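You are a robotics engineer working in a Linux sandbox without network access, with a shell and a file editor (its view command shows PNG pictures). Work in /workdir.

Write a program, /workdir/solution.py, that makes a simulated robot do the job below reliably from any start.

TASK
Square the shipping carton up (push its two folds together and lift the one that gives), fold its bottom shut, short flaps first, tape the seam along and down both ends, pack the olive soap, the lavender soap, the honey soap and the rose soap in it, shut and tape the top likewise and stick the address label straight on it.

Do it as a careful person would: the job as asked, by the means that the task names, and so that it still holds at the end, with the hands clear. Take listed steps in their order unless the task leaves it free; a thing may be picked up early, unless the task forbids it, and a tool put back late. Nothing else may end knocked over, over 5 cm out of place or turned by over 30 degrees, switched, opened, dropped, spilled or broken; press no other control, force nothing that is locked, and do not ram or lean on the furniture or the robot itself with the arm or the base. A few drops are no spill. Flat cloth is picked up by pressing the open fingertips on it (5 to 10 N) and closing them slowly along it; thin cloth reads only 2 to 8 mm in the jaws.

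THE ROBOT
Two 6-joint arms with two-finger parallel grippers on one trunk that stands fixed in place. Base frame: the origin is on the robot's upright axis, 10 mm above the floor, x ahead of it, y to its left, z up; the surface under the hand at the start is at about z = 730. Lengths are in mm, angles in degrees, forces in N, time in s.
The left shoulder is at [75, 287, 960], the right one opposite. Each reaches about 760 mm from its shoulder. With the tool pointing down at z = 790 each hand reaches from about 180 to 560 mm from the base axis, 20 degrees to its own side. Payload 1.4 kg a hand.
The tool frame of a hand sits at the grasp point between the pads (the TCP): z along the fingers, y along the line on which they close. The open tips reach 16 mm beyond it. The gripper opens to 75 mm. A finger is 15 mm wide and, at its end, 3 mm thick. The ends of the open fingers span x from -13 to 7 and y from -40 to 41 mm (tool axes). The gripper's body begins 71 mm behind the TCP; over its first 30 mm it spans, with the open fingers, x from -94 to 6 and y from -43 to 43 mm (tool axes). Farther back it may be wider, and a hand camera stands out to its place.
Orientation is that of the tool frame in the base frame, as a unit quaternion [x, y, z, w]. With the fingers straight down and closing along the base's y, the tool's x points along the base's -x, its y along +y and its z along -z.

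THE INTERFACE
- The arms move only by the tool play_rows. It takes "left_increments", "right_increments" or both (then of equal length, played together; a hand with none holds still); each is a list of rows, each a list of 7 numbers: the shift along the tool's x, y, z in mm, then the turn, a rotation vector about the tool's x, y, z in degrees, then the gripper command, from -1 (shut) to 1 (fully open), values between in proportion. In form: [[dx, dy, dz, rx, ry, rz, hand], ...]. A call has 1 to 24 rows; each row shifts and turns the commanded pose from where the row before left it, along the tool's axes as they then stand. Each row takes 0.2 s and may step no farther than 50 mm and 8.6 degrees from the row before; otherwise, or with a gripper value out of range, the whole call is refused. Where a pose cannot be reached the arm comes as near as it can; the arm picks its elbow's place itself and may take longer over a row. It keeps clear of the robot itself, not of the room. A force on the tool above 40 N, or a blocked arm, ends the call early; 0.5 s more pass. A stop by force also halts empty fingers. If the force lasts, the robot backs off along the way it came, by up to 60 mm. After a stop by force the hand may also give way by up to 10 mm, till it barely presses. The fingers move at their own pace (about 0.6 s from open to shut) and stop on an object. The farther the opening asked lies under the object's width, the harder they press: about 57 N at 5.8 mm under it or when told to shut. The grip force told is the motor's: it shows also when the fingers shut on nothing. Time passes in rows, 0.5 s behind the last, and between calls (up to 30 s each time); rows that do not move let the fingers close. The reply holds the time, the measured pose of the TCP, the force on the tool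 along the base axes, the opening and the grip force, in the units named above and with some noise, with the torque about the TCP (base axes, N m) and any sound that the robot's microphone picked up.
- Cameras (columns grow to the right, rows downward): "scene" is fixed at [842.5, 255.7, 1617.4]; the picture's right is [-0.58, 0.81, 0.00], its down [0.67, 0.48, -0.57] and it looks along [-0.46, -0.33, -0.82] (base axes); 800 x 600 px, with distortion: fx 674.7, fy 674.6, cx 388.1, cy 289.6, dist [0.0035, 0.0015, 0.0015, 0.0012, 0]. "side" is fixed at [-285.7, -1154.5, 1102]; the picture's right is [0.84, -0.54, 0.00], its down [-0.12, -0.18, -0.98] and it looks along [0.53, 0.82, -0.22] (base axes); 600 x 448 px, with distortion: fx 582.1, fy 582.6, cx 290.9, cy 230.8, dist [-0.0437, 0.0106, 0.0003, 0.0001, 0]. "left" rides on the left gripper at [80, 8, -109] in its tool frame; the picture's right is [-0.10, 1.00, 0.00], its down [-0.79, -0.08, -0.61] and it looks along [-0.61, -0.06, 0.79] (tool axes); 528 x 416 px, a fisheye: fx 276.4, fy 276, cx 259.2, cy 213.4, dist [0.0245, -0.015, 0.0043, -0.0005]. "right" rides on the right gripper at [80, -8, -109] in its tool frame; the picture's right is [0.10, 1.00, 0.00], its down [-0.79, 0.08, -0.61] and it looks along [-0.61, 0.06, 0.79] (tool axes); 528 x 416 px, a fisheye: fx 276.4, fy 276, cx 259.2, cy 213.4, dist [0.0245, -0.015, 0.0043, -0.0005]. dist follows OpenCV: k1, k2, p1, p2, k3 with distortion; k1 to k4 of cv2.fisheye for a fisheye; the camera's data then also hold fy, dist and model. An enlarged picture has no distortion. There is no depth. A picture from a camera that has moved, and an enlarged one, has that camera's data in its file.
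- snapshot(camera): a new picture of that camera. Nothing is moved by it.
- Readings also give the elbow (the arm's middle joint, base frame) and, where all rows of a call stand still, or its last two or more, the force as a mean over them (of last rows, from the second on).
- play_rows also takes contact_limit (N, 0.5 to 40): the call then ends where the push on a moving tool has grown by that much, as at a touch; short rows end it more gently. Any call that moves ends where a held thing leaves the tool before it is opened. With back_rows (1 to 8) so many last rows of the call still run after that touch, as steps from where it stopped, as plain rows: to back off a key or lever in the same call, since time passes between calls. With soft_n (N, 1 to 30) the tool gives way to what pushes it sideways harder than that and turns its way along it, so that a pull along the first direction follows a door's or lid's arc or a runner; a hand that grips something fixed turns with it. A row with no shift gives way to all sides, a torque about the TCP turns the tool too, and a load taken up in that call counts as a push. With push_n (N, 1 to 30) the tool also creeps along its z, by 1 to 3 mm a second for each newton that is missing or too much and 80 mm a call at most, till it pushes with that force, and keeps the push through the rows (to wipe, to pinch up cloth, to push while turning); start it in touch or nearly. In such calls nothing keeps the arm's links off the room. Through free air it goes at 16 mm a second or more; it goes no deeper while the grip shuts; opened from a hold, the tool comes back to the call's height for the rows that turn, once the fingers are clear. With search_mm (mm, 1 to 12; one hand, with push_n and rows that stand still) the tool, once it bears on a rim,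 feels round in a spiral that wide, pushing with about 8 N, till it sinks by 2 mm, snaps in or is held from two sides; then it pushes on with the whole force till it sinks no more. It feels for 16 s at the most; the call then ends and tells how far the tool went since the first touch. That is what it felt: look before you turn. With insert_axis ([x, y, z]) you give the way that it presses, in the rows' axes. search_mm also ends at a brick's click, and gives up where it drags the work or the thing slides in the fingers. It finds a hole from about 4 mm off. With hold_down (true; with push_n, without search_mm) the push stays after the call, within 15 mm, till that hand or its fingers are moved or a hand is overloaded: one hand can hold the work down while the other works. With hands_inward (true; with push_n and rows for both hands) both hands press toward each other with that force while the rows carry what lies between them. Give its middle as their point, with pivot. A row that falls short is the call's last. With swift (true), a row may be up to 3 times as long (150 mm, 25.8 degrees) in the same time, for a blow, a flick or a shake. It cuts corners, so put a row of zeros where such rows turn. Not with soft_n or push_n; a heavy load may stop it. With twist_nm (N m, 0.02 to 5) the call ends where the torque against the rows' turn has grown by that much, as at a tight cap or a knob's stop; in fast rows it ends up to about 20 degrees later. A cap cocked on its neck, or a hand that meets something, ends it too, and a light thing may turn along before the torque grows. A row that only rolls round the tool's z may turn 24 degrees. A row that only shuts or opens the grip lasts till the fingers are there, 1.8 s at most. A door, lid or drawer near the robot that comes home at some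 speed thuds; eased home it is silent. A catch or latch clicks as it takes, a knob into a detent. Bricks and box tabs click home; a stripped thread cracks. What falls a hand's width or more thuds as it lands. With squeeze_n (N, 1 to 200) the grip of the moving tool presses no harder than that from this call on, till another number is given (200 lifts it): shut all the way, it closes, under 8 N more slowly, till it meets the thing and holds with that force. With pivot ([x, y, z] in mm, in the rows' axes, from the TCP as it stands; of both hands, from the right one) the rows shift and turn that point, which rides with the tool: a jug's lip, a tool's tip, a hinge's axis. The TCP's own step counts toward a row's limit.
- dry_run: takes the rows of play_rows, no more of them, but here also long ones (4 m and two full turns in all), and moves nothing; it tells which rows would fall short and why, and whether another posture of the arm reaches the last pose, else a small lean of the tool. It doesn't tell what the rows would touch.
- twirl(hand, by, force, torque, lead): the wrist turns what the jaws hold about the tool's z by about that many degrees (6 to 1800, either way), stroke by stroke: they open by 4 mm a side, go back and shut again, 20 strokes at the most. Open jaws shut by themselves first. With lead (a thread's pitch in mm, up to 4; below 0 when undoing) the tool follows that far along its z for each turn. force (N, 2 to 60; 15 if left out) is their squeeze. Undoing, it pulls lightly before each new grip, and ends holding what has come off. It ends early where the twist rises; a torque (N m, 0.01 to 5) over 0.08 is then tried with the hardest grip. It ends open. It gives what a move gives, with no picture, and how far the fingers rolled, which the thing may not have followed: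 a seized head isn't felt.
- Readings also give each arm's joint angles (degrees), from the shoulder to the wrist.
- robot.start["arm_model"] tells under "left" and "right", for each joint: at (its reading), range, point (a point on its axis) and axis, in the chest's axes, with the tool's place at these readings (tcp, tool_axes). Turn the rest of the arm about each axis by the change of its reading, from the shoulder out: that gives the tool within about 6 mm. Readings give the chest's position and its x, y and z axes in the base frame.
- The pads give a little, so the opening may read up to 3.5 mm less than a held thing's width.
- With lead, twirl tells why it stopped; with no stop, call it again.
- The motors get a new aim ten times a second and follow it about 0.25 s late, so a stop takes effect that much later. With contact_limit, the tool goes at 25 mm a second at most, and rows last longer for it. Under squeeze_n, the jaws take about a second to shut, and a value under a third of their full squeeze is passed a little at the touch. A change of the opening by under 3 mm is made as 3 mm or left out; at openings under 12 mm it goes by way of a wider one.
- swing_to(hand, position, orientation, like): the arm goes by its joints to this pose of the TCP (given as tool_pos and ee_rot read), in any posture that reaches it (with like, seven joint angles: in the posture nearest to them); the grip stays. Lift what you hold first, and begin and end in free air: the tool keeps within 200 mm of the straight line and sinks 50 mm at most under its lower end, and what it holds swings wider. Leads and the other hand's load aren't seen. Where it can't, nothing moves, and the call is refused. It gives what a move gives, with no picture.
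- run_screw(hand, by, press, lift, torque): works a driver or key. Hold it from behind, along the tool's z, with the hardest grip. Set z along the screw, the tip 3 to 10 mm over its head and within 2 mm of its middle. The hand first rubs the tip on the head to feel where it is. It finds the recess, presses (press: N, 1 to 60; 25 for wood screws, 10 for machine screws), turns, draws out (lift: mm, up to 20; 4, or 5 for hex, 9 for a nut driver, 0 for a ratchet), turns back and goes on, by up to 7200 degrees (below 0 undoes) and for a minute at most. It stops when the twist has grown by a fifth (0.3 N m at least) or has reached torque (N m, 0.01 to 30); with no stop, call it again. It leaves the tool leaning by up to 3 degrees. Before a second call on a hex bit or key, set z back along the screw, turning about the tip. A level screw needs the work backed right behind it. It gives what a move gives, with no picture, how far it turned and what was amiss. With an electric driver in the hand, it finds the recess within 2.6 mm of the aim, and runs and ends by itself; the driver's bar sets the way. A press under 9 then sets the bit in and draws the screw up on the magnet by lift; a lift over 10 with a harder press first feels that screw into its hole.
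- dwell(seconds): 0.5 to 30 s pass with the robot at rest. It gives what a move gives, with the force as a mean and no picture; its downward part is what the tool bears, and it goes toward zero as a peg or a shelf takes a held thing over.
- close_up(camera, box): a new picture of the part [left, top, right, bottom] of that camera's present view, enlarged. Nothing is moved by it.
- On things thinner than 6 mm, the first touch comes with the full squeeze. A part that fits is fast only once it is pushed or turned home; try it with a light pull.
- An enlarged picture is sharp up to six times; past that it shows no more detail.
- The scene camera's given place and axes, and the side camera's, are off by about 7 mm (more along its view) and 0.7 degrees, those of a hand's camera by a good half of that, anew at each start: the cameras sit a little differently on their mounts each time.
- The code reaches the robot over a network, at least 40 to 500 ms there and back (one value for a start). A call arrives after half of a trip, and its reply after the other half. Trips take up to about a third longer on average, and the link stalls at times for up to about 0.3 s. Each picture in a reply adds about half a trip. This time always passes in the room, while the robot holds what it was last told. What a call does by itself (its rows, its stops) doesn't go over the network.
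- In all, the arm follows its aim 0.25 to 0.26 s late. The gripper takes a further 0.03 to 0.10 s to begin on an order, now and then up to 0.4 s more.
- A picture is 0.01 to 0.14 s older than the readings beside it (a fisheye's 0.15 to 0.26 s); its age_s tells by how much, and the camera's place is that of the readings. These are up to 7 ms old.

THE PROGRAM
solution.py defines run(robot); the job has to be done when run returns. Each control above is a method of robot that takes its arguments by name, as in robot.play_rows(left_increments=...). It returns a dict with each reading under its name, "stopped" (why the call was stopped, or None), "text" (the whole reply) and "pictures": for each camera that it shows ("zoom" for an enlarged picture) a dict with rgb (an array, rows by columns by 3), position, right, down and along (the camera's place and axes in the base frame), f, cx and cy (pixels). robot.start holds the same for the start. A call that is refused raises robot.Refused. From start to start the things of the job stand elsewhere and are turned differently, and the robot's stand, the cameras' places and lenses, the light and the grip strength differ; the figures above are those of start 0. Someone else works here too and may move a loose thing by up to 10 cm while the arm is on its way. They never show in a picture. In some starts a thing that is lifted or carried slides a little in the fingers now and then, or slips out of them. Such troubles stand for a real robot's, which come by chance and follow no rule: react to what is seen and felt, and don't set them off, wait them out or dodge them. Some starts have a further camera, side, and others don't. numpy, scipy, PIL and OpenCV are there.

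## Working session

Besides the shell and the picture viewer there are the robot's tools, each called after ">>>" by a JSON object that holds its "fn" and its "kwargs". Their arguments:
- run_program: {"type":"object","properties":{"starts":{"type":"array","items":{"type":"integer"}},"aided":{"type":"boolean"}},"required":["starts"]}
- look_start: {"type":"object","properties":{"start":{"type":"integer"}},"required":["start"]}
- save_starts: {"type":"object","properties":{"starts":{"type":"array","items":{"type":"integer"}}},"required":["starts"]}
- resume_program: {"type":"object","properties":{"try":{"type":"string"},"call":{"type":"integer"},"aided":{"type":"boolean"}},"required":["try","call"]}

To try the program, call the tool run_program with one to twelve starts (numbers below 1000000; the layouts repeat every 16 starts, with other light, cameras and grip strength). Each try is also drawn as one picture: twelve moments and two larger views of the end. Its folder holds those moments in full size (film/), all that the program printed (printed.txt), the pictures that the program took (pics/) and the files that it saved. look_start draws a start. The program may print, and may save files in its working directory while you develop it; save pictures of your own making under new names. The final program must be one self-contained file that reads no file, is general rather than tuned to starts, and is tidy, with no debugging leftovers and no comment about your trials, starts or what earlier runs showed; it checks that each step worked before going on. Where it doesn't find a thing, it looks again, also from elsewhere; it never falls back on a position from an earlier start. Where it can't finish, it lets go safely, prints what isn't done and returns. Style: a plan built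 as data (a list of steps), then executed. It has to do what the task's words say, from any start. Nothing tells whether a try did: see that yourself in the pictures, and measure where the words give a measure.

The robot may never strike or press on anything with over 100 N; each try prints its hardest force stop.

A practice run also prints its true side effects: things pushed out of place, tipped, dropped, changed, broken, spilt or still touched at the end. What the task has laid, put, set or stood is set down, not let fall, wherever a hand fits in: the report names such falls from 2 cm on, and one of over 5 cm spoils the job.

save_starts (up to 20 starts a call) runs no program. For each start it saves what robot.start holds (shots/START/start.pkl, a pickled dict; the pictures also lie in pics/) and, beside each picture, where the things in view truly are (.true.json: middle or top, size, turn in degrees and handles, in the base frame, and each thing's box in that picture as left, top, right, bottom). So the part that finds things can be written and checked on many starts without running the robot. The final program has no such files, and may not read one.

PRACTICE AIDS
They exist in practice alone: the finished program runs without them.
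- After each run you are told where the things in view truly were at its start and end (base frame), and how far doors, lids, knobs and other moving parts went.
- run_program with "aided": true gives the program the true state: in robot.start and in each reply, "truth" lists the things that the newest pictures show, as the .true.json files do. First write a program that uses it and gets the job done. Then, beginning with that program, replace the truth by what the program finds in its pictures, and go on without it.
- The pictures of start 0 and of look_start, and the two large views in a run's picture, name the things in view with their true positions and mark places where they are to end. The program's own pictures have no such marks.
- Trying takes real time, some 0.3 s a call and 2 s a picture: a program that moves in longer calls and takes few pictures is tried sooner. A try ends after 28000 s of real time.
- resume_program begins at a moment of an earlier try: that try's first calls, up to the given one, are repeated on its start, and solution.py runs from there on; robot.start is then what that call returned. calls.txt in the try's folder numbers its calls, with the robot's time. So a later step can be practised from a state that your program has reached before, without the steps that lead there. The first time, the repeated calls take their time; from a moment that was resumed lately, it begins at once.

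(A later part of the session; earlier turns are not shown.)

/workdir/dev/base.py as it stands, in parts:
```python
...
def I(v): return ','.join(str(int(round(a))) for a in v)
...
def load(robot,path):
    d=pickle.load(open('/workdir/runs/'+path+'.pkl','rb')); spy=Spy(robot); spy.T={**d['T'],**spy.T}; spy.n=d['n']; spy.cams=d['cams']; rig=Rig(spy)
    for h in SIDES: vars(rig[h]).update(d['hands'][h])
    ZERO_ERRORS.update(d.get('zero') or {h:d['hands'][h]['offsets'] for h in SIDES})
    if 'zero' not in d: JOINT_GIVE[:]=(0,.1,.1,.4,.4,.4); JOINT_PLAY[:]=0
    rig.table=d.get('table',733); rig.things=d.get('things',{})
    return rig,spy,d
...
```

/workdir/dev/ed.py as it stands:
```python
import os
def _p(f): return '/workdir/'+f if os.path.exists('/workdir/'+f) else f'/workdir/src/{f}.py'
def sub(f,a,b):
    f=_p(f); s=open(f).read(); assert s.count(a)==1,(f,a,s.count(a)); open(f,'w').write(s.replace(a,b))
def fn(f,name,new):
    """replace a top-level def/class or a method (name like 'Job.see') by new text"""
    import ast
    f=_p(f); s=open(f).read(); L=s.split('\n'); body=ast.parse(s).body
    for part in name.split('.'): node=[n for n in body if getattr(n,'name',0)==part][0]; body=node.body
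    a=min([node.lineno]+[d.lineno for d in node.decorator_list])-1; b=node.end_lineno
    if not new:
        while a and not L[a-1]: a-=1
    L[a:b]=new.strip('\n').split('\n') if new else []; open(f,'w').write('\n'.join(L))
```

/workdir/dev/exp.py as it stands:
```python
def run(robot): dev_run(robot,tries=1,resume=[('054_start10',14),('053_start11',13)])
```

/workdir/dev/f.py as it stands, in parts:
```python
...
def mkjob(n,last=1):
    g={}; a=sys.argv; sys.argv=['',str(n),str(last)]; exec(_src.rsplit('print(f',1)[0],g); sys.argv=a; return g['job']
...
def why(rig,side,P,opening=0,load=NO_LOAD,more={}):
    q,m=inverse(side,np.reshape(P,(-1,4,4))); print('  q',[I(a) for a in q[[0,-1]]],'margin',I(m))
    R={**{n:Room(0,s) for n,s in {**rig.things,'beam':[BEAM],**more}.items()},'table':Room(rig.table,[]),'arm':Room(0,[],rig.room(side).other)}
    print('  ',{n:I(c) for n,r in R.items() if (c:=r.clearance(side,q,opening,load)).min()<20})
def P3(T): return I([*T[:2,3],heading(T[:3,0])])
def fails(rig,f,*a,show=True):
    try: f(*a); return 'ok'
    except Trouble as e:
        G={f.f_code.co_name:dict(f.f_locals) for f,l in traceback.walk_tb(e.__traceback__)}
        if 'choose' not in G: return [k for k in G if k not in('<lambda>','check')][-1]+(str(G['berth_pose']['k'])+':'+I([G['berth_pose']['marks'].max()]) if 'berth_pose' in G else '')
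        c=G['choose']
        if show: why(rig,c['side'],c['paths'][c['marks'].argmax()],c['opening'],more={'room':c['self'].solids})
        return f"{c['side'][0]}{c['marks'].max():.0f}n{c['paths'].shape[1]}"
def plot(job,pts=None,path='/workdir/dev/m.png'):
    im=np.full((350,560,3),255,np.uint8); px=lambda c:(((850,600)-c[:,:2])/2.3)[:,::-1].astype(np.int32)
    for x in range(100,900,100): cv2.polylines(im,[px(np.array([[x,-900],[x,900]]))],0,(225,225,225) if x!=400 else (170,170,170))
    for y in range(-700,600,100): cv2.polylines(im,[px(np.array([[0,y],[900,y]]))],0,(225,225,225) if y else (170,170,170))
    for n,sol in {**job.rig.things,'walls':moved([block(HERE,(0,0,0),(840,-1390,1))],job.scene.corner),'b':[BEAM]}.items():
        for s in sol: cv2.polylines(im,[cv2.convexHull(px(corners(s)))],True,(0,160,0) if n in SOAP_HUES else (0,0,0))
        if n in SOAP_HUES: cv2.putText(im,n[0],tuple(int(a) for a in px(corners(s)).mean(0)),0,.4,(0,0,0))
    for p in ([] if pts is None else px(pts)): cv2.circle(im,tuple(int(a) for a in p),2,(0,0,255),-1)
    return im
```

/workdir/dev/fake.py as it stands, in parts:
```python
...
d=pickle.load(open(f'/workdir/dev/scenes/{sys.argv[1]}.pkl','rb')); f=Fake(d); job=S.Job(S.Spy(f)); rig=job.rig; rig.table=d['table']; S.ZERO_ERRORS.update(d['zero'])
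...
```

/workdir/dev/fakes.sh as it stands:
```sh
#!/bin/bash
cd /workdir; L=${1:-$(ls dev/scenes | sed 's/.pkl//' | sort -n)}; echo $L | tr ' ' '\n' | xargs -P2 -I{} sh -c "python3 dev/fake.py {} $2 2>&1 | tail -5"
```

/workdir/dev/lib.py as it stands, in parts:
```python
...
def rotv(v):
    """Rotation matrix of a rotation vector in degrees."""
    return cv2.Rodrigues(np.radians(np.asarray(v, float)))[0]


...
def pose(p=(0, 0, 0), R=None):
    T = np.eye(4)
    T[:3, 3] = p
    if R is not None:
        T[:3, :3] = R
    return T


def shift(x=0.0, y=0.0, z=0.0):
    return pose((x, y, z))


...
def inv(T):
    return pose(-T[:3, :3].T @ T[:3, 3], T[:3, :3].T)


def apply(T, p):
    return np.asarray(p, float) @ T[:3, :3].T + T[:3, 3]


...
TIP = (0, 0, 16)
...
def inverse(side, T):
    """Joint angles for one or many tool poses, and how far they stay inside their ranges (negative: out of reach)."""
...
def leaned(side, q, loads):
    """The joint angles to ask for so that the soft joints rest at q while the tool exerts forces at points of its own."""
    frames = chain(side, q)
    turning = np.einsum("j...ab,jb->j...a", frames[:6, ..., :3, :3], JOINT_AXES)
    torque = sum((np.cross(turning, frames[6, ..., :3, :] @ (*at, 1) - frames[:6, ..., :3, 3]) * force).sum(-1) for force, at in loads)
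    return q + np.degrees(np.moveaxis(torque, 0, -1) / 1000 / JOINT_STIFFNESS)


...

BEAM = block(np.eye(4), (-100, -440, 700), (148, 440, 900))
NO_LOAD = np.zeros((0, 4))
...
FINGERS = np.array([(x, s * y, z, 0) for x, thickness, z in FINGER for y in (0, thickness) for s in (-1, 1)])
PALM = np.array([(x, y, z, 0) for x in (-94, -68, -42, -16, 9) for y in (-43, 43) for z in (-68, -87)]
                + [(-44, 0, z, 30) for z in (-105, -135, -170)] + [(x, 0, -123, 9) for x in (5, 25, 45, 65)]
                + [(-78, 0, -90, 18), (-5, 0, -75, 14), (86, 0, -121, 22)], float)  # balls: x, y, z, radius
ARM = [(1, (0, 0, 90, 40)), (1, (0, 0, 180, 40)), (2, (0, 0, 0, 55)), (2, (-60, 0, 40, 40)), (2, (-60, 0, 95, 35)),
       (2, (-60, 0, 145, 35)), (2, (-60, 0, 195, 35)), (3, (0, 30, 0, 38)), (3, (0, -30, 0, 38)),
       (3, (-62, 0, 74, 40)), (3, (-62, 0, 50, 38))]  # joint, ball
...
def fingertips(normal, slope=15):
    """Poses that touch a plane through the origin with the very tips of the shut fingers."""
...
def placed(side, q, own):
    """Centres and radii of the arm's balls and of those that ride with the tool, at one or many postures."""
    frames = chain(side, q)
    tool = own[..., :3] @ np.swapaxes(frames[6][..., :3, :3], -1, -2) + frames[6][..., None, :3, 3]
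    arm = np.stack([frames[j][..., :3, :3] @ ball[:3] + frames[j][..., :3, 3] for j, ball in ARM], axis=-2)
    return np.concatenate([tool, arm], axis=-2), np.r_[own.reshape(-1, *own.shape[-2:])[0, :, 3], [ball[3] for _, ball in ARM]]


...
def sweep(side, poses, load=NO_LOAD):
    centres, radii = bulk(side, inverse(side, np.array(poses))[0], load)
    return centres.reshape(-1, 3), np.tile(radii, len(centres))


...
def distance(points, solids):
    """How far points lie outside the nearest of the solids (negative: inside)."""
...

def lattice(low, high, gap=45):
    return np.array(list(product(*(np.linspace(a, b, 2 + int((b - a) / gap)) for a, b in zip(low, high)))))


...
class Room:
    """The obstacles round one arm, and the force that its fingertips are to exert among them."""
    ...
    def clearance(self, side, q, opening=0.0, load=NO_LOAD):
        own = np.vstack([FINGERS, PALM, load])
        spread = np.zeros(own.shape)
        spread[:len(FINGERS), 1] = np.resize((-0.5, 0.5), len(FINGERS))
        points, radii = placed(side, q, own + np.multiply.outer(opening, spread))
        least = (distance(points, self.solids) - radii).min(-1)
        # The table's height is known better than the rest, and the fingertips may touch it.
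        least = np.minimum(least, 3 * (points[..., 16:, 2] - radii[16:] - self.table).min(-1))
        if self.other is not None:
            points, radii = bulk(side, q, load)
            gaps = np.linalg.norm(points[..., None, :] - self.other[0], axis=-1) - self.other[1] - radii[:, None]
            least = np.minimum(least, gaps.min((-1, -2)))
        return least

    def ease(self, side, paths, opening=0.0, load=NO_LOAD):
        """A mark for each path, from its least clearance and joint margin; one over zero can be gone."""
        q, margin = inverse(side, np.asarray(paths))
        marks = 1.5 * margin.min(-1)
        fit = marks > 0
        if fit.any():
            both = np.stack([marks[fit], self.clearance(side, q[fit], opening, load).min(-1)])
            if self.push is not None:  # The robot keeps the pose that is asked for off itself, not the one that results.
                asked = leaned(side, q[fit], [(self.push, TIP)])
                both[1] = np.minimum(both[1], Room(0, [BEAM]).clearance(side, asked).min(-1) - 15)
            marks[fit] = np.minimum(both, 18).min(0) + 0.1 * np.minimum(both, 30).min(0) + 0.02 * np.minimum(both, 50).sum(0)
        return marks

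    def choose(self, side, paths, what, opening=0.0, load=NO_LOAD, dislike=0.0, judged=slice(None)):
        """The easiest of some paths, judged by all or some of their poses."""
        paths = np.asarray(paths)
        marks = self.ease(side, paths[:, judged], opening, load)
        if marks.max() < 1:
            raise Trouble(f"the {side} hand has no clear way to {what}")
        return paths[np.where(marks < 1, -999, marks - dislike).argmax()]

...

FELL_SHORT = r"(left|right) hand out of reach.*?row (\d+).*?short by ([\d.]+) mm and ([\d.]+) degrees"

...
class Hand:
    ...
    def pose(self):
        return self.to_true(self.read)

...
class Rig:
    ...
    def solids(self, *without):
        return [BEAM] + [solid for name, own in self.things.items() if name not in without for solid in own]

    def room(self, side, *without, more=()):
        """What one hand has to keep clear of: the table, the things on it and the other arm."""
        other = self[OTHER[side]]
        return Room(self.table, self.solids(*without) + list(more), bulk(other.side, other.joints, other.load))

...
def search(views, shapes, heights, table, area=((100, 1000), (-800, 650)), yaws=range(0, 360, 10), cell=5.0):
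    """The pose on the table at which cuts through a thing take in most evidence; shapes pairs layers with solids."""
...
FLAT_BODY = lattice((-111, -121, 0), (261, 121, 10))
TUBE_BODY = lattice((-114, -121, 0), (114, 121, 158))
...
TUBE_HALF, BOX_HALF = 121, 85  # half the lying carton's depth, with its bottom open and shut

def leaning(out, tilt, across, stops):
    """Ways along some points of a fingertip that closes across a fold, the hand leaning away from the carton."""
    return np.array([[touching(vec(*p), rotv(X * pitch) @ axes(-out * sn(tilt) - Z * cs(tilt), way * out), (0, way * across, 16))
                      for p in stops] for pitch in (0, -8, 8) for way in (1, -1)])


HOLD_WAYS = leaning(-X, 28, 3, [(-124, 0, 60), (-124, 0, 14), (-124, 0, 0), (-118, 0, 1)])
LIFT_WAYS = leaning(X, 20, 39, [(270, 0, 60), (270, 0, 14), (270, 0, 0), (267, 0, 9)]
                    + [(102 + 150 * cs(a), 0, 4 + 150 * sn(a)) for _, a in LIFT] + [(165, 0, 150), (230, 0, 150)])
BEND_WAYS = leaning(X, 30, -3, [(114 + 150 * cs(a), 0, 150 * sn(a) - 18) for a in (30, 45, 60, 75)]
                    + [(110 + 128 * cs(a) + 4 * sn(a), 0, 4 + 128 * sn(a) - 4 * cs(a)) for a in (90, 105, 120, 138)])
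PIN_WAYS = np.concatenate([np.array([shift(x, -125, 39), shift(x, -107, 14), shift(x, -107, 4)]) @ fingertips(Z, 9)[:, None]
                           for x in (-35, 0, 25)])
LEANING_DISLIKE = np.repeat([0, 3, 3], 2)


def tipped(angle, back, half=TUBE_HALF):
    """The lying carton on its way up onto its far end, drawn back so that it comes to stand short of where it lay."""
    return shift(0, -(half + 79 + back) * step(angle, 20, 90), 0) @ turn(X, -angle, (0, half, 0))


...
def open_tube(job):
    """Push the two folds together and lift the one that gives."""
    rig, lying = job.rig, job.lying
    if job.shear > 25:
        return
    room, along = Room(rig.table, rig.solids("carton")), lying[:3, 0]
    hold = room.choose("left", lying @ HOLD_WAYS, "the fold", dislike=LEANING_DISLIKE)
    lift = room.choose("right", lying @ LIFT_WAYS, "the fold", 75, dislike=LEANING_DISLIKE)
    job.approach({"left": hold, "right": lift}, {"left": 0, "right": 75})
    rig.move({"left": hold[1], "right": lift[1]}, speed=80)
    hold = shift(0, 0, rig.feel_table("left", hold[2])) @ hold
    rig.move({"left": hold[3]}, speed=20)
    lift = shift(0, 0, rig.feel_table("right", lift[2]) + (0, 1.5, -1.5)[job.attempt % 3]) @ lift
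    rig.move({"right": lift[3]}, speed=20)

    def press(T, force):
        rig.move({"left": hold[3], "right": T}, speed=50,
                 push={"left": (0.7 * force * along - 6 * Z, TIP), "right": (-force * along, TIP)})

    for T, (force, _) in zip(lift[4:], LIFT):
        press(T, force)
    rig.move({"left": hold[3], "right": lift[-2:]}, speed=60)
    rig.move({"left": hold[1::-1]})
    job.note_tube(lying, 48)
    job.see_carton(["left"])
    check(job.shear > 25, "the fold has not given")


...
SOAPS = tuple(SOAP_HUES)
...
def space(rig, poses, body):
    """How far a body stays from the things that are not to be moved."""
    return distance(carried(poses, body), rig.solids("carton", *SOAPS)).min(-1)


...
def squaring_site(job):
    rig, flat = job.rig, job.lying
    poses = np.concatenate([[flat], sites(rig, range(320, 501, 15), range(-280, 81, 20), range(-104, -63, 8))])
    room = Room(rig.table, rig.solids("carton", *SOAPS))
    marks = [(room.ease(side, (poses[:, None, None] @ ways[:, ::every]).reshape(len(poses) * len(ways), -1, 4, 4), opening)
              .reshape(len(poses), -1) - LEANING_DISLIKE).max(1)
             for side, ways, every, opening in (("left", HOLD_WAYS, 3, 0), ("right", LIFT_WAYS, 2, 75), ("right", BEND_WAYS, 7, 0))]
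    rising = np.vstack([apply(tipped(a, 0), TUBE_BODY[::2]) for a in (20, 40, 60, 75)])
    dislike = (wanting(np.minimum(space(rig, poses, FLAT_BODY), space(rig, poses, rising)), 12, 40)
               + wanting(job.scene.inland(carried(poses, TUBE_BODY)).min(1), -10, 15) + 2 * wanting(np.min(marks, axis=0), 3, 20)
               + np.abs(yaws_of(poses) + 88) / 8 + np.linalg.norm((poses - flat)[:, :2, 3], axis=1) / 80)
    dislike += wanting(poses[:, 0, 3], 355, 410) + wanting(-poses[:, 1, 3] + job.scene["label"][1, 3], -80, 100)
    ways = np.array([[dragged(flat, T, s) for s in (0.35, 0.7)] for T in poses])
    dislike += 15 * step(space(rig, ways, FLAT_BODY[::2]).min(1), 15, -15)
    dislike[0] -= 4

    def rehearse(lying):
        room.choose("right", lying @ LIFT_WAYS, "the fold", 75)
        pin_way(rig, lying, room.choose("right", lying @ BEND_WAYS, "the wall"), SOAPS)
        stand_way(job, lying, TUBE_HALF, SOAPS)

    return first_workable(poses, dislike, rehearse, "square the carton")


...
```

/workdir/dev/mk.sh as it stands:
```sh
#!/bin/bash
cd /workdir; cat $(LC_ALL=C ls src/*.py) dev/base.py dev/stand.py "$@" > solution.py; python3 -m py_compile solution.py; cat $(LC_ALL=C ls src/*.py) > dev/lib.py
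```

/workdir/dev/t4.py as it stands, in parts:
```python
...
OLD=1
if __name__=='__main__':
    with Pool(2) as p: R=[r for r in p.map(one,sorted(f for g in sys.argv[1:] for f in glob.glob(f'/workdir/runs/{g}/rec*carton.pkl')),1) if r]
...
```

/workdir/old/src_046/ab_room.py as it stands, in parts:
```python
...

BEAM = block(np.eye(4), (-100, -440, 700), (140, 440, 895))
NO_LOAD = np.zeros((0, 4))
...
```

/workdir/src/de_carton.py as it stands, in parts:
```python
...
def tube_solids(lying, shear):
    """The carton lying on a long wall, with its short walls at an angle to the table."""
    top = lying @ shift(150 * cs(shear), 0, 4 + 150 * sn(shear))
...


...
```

```bash
cd /workdir/dev && python3 - <<'E'
from f import *
D=pickle.load(open('../runs/058_start11/dry.pkl','rb')); print(len(D))
for P,t in D[:3]: print(len(P),t[:330])
import collections
R=collections.defaultdict(list)
own=np.vstack([FINGERS,PALM])
for P,t in D:
    m=re.search(r'row (\d+)',t); q=inverse('left',P)[0]; p,r=placed('left',q,own); d=distance(p,[BEAM])-r
    k=int(m[1])-1 if m and 'every row' not in t else None
    j=d[-1 if k is None else k].argmin()
    R[j-len(own)].append((-99 if k is None else d[k,j], *p[-1 if k is None else k,j]))
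for j,v in sorted(R.items()):
    v=np.array(v); print(j,own[j] if j<0 else ARM[j],len(v),'never',(v[:,0]==-99).sum(),np.percentile(v[v[:,0]>-99,0],[0,10,50,90,100]) if (v[:,0]>-99).any() else '')
E
```

```text
450
20 left hand would fall short: row 14, 19, 20 (row 14: the arm would meet the robot's body; short by 3.0 mm and 0.0 degrees; no clear posture reaches the last pose from here)
23 left hand would fall short: row 20, 21, 22, 23 (row 20: the arm would meet the robot's body; short by 8.0 mm and 0.0 degrees; no clear posture reaches the last pose from here; it does with the tool turned by [-24.0, 16.0, -10.0] degrees about the base axes)
11 every row is in reach
-90 [ 6.  0. 16.  0.] 1 never 1 
-88 [ 6. -3. 16.  0.] 9 never 3 [-10.9  -7.4  10.   18.3  23.2]
-87 [ 6.  3. 16.  0.] 11 never 8 [-9.8 -6.4  6.9 36.1 43.4]
-84 [-6. -3. 16.  0.] 2 never 2 
-80 [ 6. -6.  0.  0.] 1 never 1 
-76 [-19.  -6.   0.   0.] 3 never 3 
-74 [  6.   0. -16.   0.] 1 never 0 [-3.1 -3.1 -3.1 -3.1 -3.1]
-72 [  6. -12. -16.   0.] 3 never 0 [-19.2 -18.9 -17.9  14.7  22.8]
-64 [-34. -12. -16.   0.] 1 never 0 [4.8 4.8 4.8 4.8 4.8]
-60 [  7. -20. -33.   0.] 3 never 0 [ 2.3  2.5  3.1 10.5 12.3]
-59 [  7.  20. -33.   0.] 2 never 1 [14.1 14.1 14.1 14.1 14.1]
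-56 [-20. -20. -33.   0.] 1 never 0 [29.1 29.1 29.1 29.1 29.1]
-52 [-52. -20. -33.   0.] 4 never 0 [-10.8  -7.7   0.7  13.   17.8]
-48 [  8. -28. -50.   0.] 4 never 0 [12.2 14.3 20.3 25.  26.6]
-47 [  8.  28. -50.   0.] 2 never 0 [16.3 17.5 22.5 27.4 28.6]
-44 [-18. -28. -50.   0.] 1 never 0 [4.8 4.8 4.8 4.8 4.8]
-38 [-72.   0. -44.   0.] 1 never 0 [-2.8 -2.8 -2.8 -2.8 -2.8]
-36 [-72. -26. -44.   0.] 6 never 0 [-14.3 -13.7  -4.5  18.3  27.1]
-32 [-94. -28. -52.   0.] 3 never 0 [-18.5 -18.1 -16.1  16.1  24.1]
-30 [-94. -43. -68.   0.] 39 never 4 [-5.3  6.6 23.1 30.7 36. ]
-29 [-94. -43. -87.   0.] 20 never 2 [ 1.7  7.1 21.1 26.3 29.5]
-28 [-94.  43. -68.   0.] 4 never 1 [ 3.8  8.6 27.8 30.1 30.7]
-26 [-68. -43. -68.   0.] 5 never 0 [-10.4  -7.3   6.7  22.   24.1]
-25 [-68. -43. -87.   0.] 2 never 0 [ 0.8  2.9 11.3 19.7 21.8]
-22 [-42. -43. -68.   0.] 1 never 0 [29. 29. 29. 29. 29.]
-21 [-42. -43. -87.   0.] 1 never 0 [2.4 2.4 2.4 2.4 2.4]
-17 [-16. -43. -87.   0.] 2 never 0 [16.9 17.4 19.  20.6 21. ]
-14 [  9. -43. -68.   0.] 19 never 1 [-2.5 -0.8 27.3 33.9 36. ]
-13 [  9. -43. -87.   0.] 2 never 1 [1.8 1.8 1.8 1.8 1.8]
-12 [  9.  43. -68.   0.] 19 never 0 [-5.4  4.5 26.2 31.6 34.2]
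-11 [  9.  43. -87.   0.] 3 never 0 [1.4 1.6 2.5 3.  3.1]
-9 [ -44.    0. -135.   30.] 3 never 1 [3.6 3.7 4.4 5.  5.2]
-8 [ -44.    0. -170.   30.] 23 never 2 [-17.5 -16.2  -5.8   4.3  18.7]
-3 [-78.   0. -90.  18.] 1 never 0 [7. 7. 7. 7. 7.]
-2 [ -5.   0. -75.  14.] 1 never 0 [3.3 3.3 3.3 3.3 3.3]
-1 [  86.    0. -121.   22.] 217 never 62 [-21.3  -9.4   1.7   9.4  35.7]
7 (3, (0, 30, 0, 38)) 2 never 0 [-18.9 -17.1  -9.9  -2.7  -0.9]
8 (3, (0, -30, 0, 38)) 26 never 8 [-18.9 -15.9  -5.2   2.8   5.2]
9 (3, (-62, 0, 74, 40)) 1 never 0 [-0. -0. -0. -0. -0.]
```

```bash
cd /workdir/dev && cat > t8.py <<'E'
from f import *
D=pickle.load(open('../runs/058_start11/dry.pkl','rb'))
own=np.vstack([FINGERS,PALM]); H=[];N=[]
for P,t in D:
    m=re.search(r'row (\d+)',t)
    if m and 'every row' not in t:
        if 'body' not in t: continue
        k=int(m[1])-1
        if k==0: continue
        s=float(re.search(r'short by ([\d.]+)',t)[1]); H.append(shift(min(s,8))@P[k])
    else: N.append(P[-1])
H=np.array(H);N=np.array(N)
if __name__=='__main__':
  im=np.full((760,1100,3),255,np.uint8)
  for A,hit in((H,1),(N,0)):
    q=inverse('left',A)[0]; p,r=placed('left',q,own); d=distance(p,[BEAM])-r
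    for k in range(len(A)):
        j=d[k].argmin(); c=p[k,j]; cam=j==len(own)-1
        cv2.putText(im,f"{d[k,j]:.0f}" if hit else 'x',(int(550-c[1]*1.4),int((0 if cam else 380)+(1000-c[2])*1.15)),0,.38,(0,0,200) if hit and d[k,j]>12 else (0,0,0))
  for o in(0,380):
    for z in range(700,1001,50): cv2.putText(im,str(z),(0,int(o+(1000-z)*1.15)),0,.4,(200,0,0))
  for y in range(-300,301,100): cv2.putText(im,str(y),(int(550-y*1.4),755),0,.4,(200,0,0))
  cv2.imwrite('/workdir/dev/m.png',im)
E
python3 t8.py
```

```text
(no output)
```

View /workdir/dev/m.png

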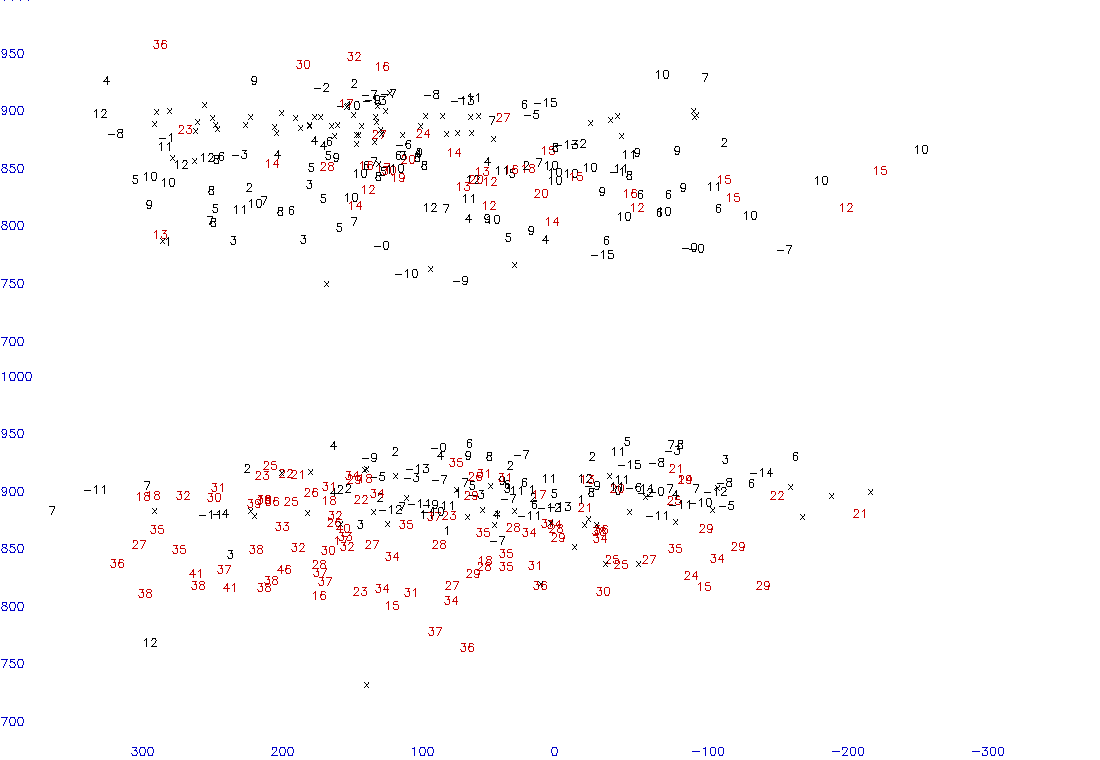

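```bash
cd /workdir/dev && python3 - <<'E'
from t8 import *
def pts(A):
    q=inverse('left',A)[0]; return placed('left',q,own)
(pH,r),(pN,_)=pts(H),pts(N)
grp=np.zeros(len(r),int); n=len(own); grp[len(FINGERS):n-10]=1; grp[n-10:n-1]=2; grp[n-1]=3; grp[n:]=4; grp[n:n+2]=5
def cl(p,v,mode):
    m=np.r_[v[:5],0][grp]
    if mode==0: d=np.hypot(p[...,0]-v[5],p[...,2]-v[6])-v[7]
    else: d=np.hypot(np.maximum(p[...,0]-v[5],0),np.maximum(np.abs(p[...,2]-v[6])-v[8],0))-v[7]
    return (d-r-m).min(1)
for mode in(0,1):
    f=lambda v:np.r_[cl(pH,v,mode),np.minimum(cl(pN,v,mode),0),v[3]*3]
    s=least_squares(f,[20,20,5,0,0,100,830,60,5],loss='soft_l1',f_scale=4); print(s.x,np.percentile(cl(pH,s.x,mode),[0,5,25,50,75,95,99,100]),np.percentile(cl(pN,s.x,mode),[0,5,25]))
c=cl(pH,s.x,1)
for k in np.argsort(-c)[:14]: print(round(c[k]),I(inverse('left',H[k])[0]),I(H[k][:3,3]),'cam',I(pH[k,n-1]))
E
```

```text
[ 23.2  20.4   9.6  -0.    1.  138.3 835.1  23.9   5. ] [-36.  -12.6  -3.7   0.3   5.7  13.9  17.2  72.9] [-32.4 -12.9  -0.5]
[  22.3   22.    -8.4    0.   -17.9 1878.1  -58.7  -22.3  950.8] [0. 0. 0. 0. 0. 0. 0. 0.] [0. 0. 0.]
0 -39,-10,141,61,25,-87 191,233,867 cam 118,125,938
0 -71,5,126,48,28,-41 188,89,875 cam 66,119,953
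0 -58,-9,141,54,11,61 201,203,874 cam 230,254,1011
0 -65,41,120,31,67,-73 304,103,777 cam 161,70,753
0 -48,33,129,36,9,101 268,174,743 cam 354,176,864
0 -72,-16,159,32,60,20 239,237,907 cam 127,293,986
0 -51,21,142,-14,33,-56 324,69,777 cam 180,46,806
0 -64,24,141,-36,3,-2 248,-67,800 cam 174,61,807
0 -57,46,134,-49,-40,104 244,-115,756 cam 354,-25,797
0 -71,14,140,9,41,41 273,89,841 cam 205,172,944
0 -61,33,116,13,-10,43 249,-33,759 cam 271,87,844
0 -60,43,97,39,36,-75 313,-7,767 cam 182,-57,816
0 -62,24,109,53,10,-93 196,8,831 cam 110,-55,934
0 -32,6,157,5,-3,73 259,217,765 cam 264,317,874
```

```bash
cd /workdir && python3 - <<'E'
import sys; sys.path.insert(0,'dev')
from ed import *
sub('ab_room','(148, 440, 900))','(140, 440, 895))')
sub('ab_room','''def lattice(low''','''def off_body(points, radii):
    """How far an arm's balls stay outside the zone that the robot keeps free round the front of its beam."""
    return (np.hypot(np.maximum(points[..., 0] - 138, 0), points[..., 2] - 835) - 30 - np.maximum(radii, 22)).min(-1)


def lattice(low''')
sub('ab_room','''        least = (distance(points, self.solids) - radii).min(-1)
''','''        least = np.minimum((distance(points, self.solids) - radii).min(-1), off_body(points, radii))
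        if self.push is not None:  # The robot keeps the pose that is asked for off itself, not the one that results.
            least = np.minimum(least, off_body(*placed(side, leaned(side, q, [(self.push, TIP)]), own)))
''')
sub('ab_room','''            if self.push is not None:  # The robot keeps the pose that is asked for off itself, not the one that results.
                asked = leaned(side, q[fit], [(self.push, TIP)])
                both[1] = np.minimum(both[1], Room(0, [BEAM]).clearance(side, asked).min(-1) - 15)
''','')
E
grep -n "BEAM" src/*.py | grep -v "^src/ab_room"; dev/mk.sh dev/exp.py; time dev/fakes.sh "" 2
```

```text
src/b_rig.py:132:        return [BEAM] + [solid for name, own in self.things.items() if name not in without for solid in own]
src/d_see.py:84:    clear = clear.reshape(view.sparse_rays.shape[:2]) & np.isinf(entry(eye, view.sparse_rays, [BEAM]))
L1 robot 0s cpu 23s shut 440,-160 -52 d 1|turn 440,-165 -86 d 1|pack 425,-40 -130 d 3|square 425,-160 -88 d 7
L2 robot 0s cpu 24s shut 460,-140 -52 d 2|turn 455,-140 -86 d 1|pack 440,-20 -130 d 3|square 455,-100 -88 d 2
L0 robot 0s cpu 66s shut 440,-160 -52 d 1|turn 425,-190 -86 d 2|pack 380,-140 -146 d 2|square 410,-80 -80 d 125 0.30000000000000004
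L3 robot 0s cpu 39s shut 430,-160 -52 d 1|turn 395,-190 -78 d 2|pack 365,-140 -146 d 2|FAIL #1 choose where to work: there is no room to square @choose_sites>squaring_site>first_workable><lambda>>check
L5 robot 0s cpu 26s shut 420,-240 -58 d 6|turn 425,-240 -78 d 1|pack 425,-60 -130 d 6|square 410,-140 -104 d 16
L6 robot 0s cpu 22s shut 450,-160 -52 d 1|turn 455,-165 -78 d 1|pack 440,20 -122 d 5|square 425,-180 -96 d 2
L4 robot 0s cpu 77s shut 430,-160 -52 d 1|turn 425,-165 -86 d 1|pack 365,-140 -146 d 2|square 410,-80 -80 d 33 3
L7 robot 0s cpu 57s shut 430,-160 -52 d 1|turn 425,-165 -86 d 1|pack 395,-60 -138 d 3|square 410,-80 -72 d 12
L8 robot 0s cpu 53s shut 430,-140 -52 d 1|turn 395,-140 -78 d 2|pack 395,60 -130 d 5|square 395,-220 -104 d 24 2
L9 robot 0s cpu 27s shut 470,-120 -52 d 2|turn 470,-90 -78 d 2|pack 470,-40 -130 d 2|square 455,40 -104 d 2
L11 robot 0s cpu 20s shut 430,-140 -52 d 1|turn 425,-140 -86 d 1|pack 425,-100 -138 d 2|square 410,-180 -88 d 1
L10 robot 0s cpu 67s shut 430,-160 -52 d 1|turn 425,-165 -78 d 1|pack 350,-140 -146 d 2|square 395,-140 -104 d 18 2
L12 robot 0s cpu 31s shut 470,-120 -55 d 10|turn 470,-115 -86 d 1|pack 470,0 -122 d 5|square 485,-80 -88 d 5
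L14 robot 0s cpu 27s shut 420,-120 -55 d 3|turn 425,-115 -78 d 1|pack 410,-60 -138 d 2|square 410,-60 -80 d 19
L13 robot 0s cpu 42s shut 440,-180 -52 d 2|turn 395,-215 -78 d 3|pack 350,-140 -146 d 4|square 410,-100 -80 d 124 0.5
L15 robot 0s cpu 75s shut 430,-160 -52 d 1|turn 410,-165 -78 d 1|pack 365,-80 -146 d 3|square 395,-200 -104 d 22 2
real	6m27.079s
user	10m22.322s
sys	1m3.546s
```

```bash
cd /workdir/dev && cat > t9.py <<'E'
from f import *
ims=[]
for L,site in ((0,(410,-80,-80)),(3,(380,-240,-104)),(13,(410,-100,-80)),(8,(395,-220,-104))):
    job=mkjob(L); rig=job.rig; T=pose((*site[:2],rig.table),rotv(Z*site[2]))
    ims.append(plot(job,apply(T,FLAT_BODY)))
cv2.imwrite('/workdir/dev/m.png',np.vstack([np.hstack(ims[:2]),np.hstack(ims[2:])]))
rig.things={}
for yaw in (-104,-88,-72):
  for x in (350,380,410,440):
    o=[]
    for y in (-240,-160,-80,0):
        T=pose((x,y,rig.table),rotv(Z*yaw)); room=Room(rig.table,rig.solids())
        try: bend=room.choose('right',T@BEND_WAYS,'')
        except Trouble: o.append('--'); continue
        swept = [solid for shear in (45, 90, 135) for solid in tube_solids(T, shear)[1:]]
        o.append('/'.join(f"{Room(rig.table, rig.solids()+swept, sweep('right', bend),F).ease('left',(T@PIN_WAYS)[:,(0,2)]).max():.0f}" for F in (None,-9*Z)))
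    print(yaw,x,o)
E
python3 t9.py; grep -n "def tube_solids" -A14 ../src/de_carton.py
```

```text
-104 350 ['-0/-0', '-0/-0', '-0/-0', '-0/-0']
-104 380 ['1/-0', '1/-0', '1/-0', '1/-0']
-104 410 ['5/2', '5/2', '5/1', '5/1']
-104 440 ['16/13', '14/11', '11/8', '11/6']
-88 350 ['-0/-0', '-0/-0', '-0/-0', '-0/-0']
-88 380 ['-0/-0', '-0/-0', '-0/-0', '-0/-0']
-88 410 ['1/1', '2/1', '3/1', '3/2']
-88 440 ['11/11', '17/13', '17/15', '17/15']
-72 350 ['--', '-0/-0', '-0/-0', '-0/-0']
-72 380 ['--', '-0/-0', '-0/-0', '1/-0']
-72 410 ['--', '--', '8/3', '9/9']
-72 440 ['--', '--', '--', '18/18']
12:def tube_solids(lying, shear):
13-    """The carton lying on a long wall, with its short walls at an angle to the table."""
14-    top = lying @ shift(150 * cs(shear), 0, 4 + 150 * sn(shear))
15-    return [block(place, (-111, -121, 0), (111, 121, 4)) for place in (lying, top)] + [
16-        block(lying @ shift(110 * s, 0, 4) @ turn(Y, -shear), (0, -117, 0), (150, 117, -4 * s)) for s in (-1, 1)]
17-
18-
19-def fit_tube(views, layers, lying, shear):
20-    def shape(values):
21-        return [[corners(solid) for solid in tube_solids(slid(lying, values), max(2, values[3]))]]
22-
23-    values, shown, amiss = fit(views, [layers], shape, (0, 0, 0, shear), (16, 16, 8, 12), 110)
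24-    return slid(lying, values), max(2, values[3]), shown, amiss
25-
26-
```

View /workdir/dev/m.png

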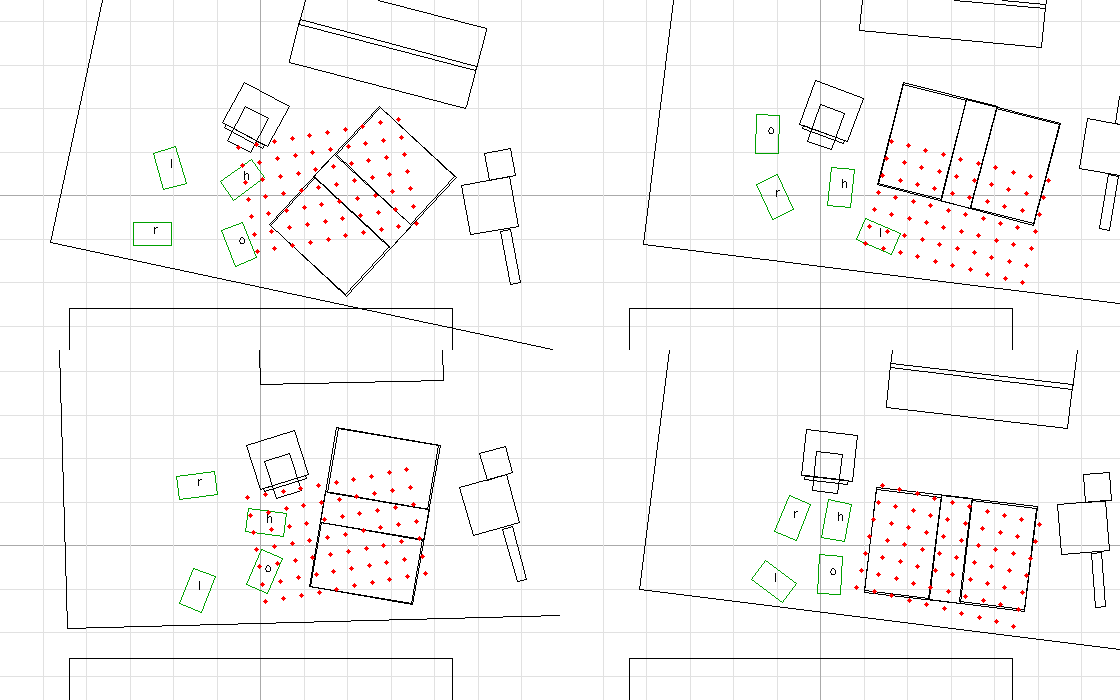

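```bash
cd /workdir/dev && cat > t9.py <<'E'
from f import *
job=mkjob(3); rig=job.rig; rig.things={}
TT=fingertips(Z,9); print(len(TT))
for site in ((380,-240,-104),(380,-120,-88),(395,-160,-96)):
  T=pose((*site[:2],rig.table),rotv(Z*site[2])); bend=Room(rig.table,rig.solids()).choose('right',T@BEND_WAYS,'')
  for sh in((45,90,135),(55,90,130)):
    swept = [solid for shear in sh for solid in tube_solids(T, shear)[1:]]; o=[]
    for x in range(-100,101,25):
        P=T@shift(x,-109,4)@TT; m=Room(rig.table, rig.solids()+swept, sweep('right', bend),-9*Z).ease('left',P[:,None]); o.append((m.max(),x,P[m.argmax()]))
    print(site,sh,[f'{x}:{m:.0f}' for m,x,_ in o])
  m,x,P=max(o,key=lambda a:a[0]); print((inv(T)@P)[:3,:3].round(2).T.tolist()); why(rig,'left',P,more={'sw':swept})
E
python3 t9.py
```

```text
2328
(380, -240, -104) (45, 90, 135) ['-100:1', '-75:1', '-50:1', '-25:2', '0:-0', '25:-0', '50:-0', '75:-0', '100:-0']
(380, -240, -104) (55, 90, 130) ['-100:1', '-75:2', '-50:1', '-25:-0', '0:-0', '25:-0', '50:-0', '75:-0', '100:-0']
[[-0.81, -0.31, -0.49], [-0.55, 0.67, 0.49], [0.18, 0.67, -0.72]]
  q ['-73,46,101,-1,29,10', '-73,46,101,-1,29,10'] margin 58
   {'beam': '10', 'sw': '0', 'table': '10', 'arm': '10'}
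(380, -120, -88) (45, 90, 135) ['-100:-0', '-75:-0', '-50:-0', '-25:-0', '0:-0', '25:-0', '50:-0', '75:-0', '100:-0']
(380, -120, -88) (55, 90, 130) ['-100:-0', '-75:-0', '-50:-0', '-25:-0', '0:-0', '25:-0', '50:-0', '75:-0', '100:-0']
[[-0.57, -0.74, -0.35], [-0.74, 0.29, 0.6], [-0.35, 0.6, -0.72]]
  q ['-74,78,34,83,42,-52', '-74,78,34,83,42,-52'] margin 0
   {'beam': '-51', 'sw': '-51', 'table': '-51', 'arm': '-51'}
(395, -160, -96) (45, 90, 135) ['-100:2', '-75:1', '-50:2', '-25:2', '0:1', '25:-0', '50:-0', '75:-0', '100:-0']
(395, -160, -96) (55, 90, 130) ['-100:2', '-75:5', '-50:6', '-25:4', '0:2', '25:3', '50:3', '75:-0', '100:-0']
[[-0.99, -0.05, 0.15], [0.05, 0.82, 0.57], [-0.15, 0.57, -0.81]]
  q ['-75,60,73,43,36,22', '-75,60,73,43,36,22'] margin 29
   {'beam': '10', 'sw': '5', 'table': '10', 'arm': '10'}
```

```bash
cd /workdir/dev && cat > t9.py <<'E'
from f import *
for L in (3,0,13,8):
    job=mkjob(L); rig=job.rig; room = Room(rig.table, rig.solids("carton", *SOAPS)); print('L',L,'label',P3(job.scene['label']),'gun',P3(job.scene['gun']))
    rising = np.vstack([apply(tipped(a, 0), TUBE_BODY[::2]) for a in (20, 40, 60, 75)])
    for yaw in(-112,-96):
      o=[]
      for y in(-300,-260,-220,-180):
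        T=pose((425,y,rig.table),rotv(Z*yaw))
        m=[room.ease(s,T@w,op).max() for s,w,op in(("left", HOLD_WAYS, 0), ("right", LIFT_WAYS, 75), ("right", BEND_WAYS, 0))]
        swept = [solid for shear in (45, 90, 135) for solid in tube_solids(T, shear)[1:]]
        pin=Room(rig.table, room.solids+swept,None,-9*Z).ease('left',(T@PIN_WAYS)[:,(0,2)]).max()
        o.append(f"{y}: sp{space(rig,T[None],FLAT_BODY)[0]:.0f} hlb {I(m)} pin{pin:.0f} st {fails(rig,stand_way,job,T,TUBE_HALF,SOAPS,show=False)[:2]}")
      print(' ',yaw,' | '.join(o))
E
python3 t9.py
```

```text
L 3 label 558,-12,-20 gun 396,-664,-9
  -112 -300: sp24 hlb -52,22,23 pin5 st ok | -260: sp52 hlb -40,23,23 pin5 st ok | -220: sp73 hlb -23,23,23 pin5 st ok | -180: sp36 hlb -8,23,23 pin5 st ok
  -96 -300: sp28 hlb -13,4,11 pin1 st ei | -260: sp68 hlb 7,19,22 pin4 st ei | -220: sp45 hlb -2,22,23 pin4 st ok | -180: sp8 hlb 0,23,23 pin3 st ok
L 0 label 552,30,-28 gun 270,-572,10
  -112 -300: sp-10 hlb -55,-24,0 pin5 st ok | -260: sp-10 hlb -38,-28,0 pin5 st ok | -220: sp-10 hlb -21,-26,20 pin5 st ok | -180: sp13 hlb -5,-4,23 pin5 st ok
  -96 -300: sp-10 hlb -10,-22,-2 pin1 st ok | -260: sp-10 hlb 11,-6,-1 pin5 st ok | -220: sp-10 hlb 6,-29,1 pin5 st ok | -180: sp24 hlb -12,-14,22 pin5 st ok
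L 13 label 560,-50,18 gun 391,-581,16
  -112 -300: sp-10 hlb -54,1,23 pin5 st ok | -260: sp-10 hlb -38,15,23 pin5 st ok | -220: sp-10 hlb -21,23,23 pin5 st ok | -180: sp16 hlb -6,23,23 pin5 st ok
  -96 -300: sp-10 hlb -10,-12,17 pin1 st ei | -260: sp-10 hlb 1,0,21 pin5 st ei | -220: sp-10 hlb 0,-6,21 pin5 st ok | -180: sp-1 hlb 0,-3,23 pin5 st ok
L 8 label 569,-15,-7 gun 332,-637,4
  -112 -300: sp-10 hlb -55,15,23 pin5 st ok | -260: sp1 hlb -38,15,23 pin5 st ok | -220: sp41 hlb -21,16,23 pin5 st ok | -180: sp36 hlb -6,23,23 pin5 st ok
  -96 -300: sp-10 hlb -11,-4,3 pin1 st ei | -260: sp17 hlb 10,-12,22 pin5 st ei | -220: sp49 hlb 7,10,23 pin5 st ei | -180: sp9 hlb 0,23,23 pin5 st ok
```

```bash
cd /workdir && python3 - <<'E'
import sys; sys.path.insert(0,'dev')
from ed import *
sub('eb_square','''def leaning(out, tilt, across, stops):''','''def leaning(out, tilt, across, stops, pitches=(0, -8, 8)):''')
sub('eb_square','''for pitch in (0, -8, 8) for way in (1, -1)])
''','''for pitch in pitches for way in (1, -1)])


def leaning_dislike(ways):
    return 20 * np.abs(ways[:, 0, 1, 2])
''')
sub('eb_square','(-118, 0, 1)])','(-118, 0, 1)], (0, -8, 8, 16, 24))')
sub('eb_square','LEANING_DISLIKE = np.repeat([0, 3, 3], 2)\n','')
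sub('eb_square','"the fold", dislike=LEANING_DISLIKE)','"the fold", dislike=leaning_dislike(HOLD_WAYS))')
sub('eb_square','75, dislike=LEANING_DISLIKE)','75, dislike=leaning_dislike(LIFT_WAYS))')
sub('k_site','- LEANING_DISLIKE)','- leaning_dislike(ways))')
sub('eb_square','for x in (-35, 0, 25)])','for x in (-50, -25, 0, 25)])')
sub('eb_square','for shear in (45, 90, 135)','for shear in (50, 90, 132)')
sub('k_site','355, 410)','390, 440)')
E
dev/mk.sh dev/exp.py; cd dev; cat > t9.py <<'E'
from f import *
for L in sys.argv[1:]:
    job=mkjob(L); rig=job.rig; o=[]; S.log=lambda *a:o.extend(a); t0=time.time(); T=squaring_site(job); room = Room(rig.table, rig.solids("carton", *SOAPS))
    m=[room.ease(s,T@w,op) for s,w,op in(("left", HOLD_WAYS, 0), ("right", LIFT_WAYS, 75), ("right", BEND_WAYS, 0))]
    swept = [solid for shear in (50, 90, 132) for solid in tube_solids(T, shear)[1:]]
    pin=Room(rig.table, room.solids+swept,None,-9*Z).ease('left',(T@PIN_WAYS)[:,(0,2)]).max()
    print(L,*o[2:],'hlb',I([a.max() for a in m]),(m[0]-leaning_dislike(HOLD_WAYS)).argmax()//2,f'pin {pin:.0f} {time.time()-t0:.0f}s')
E
(python3 t9.py 0 1 2 3 4 5 6 7 & python3 t9.py 8 9 10 11 12 13 14 15; wait)
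```

```text
8 425,-200 -104 d 21 hlb 9,22,23 4 pin 4 33s
9 455,40 -104 d 2 hlb 21,23,23 0 pin 14 23s
10 425,-160 -104 d 23 hlb 12,22,23 4 pin 4 58s
11 425,-140 -80 d 9 hlb 23,21,22 0 pin 10 25s
12 485,-80 -88 d 6 hlb 23,22,23 0 pin 21 20s
13 425,-140 -80 d 130 0.5 hlb 23,18,22 0 pin 11 37s
14 425,-140 -104 d 25 hlb 22,21,23 4 pin 4 31s
15 440,-80 -88 d 125 0.5 hlb 23,23,23 0 pin 16 51s
0 410,-80 -72 d 131 0.5 hlb 23,22,22 0 pin 10 64s
1 425,-160 -88 d 9 hlb 23,23,23 0 pin 7 15s
2 455,-100 -88 d 1 hlb 23,22,23 2 pin 18 16s
3 440,-260 -104 d 24 1 hlb 15,21,23 4 pin 14 30s
4 440,-100 -80 d 25 3 hlb 12,6,22 4 pin 17 97s
5 455,-140 -88 d 127 0.5 hlb 23,22,23 0 pin 18 42s
6 440,-180 -96 d 4 hlb 23,23,23 2 pin 14 15s
7 440,-80 -88 d 10 hlb 16,10,23 4 pin 16 27s
```

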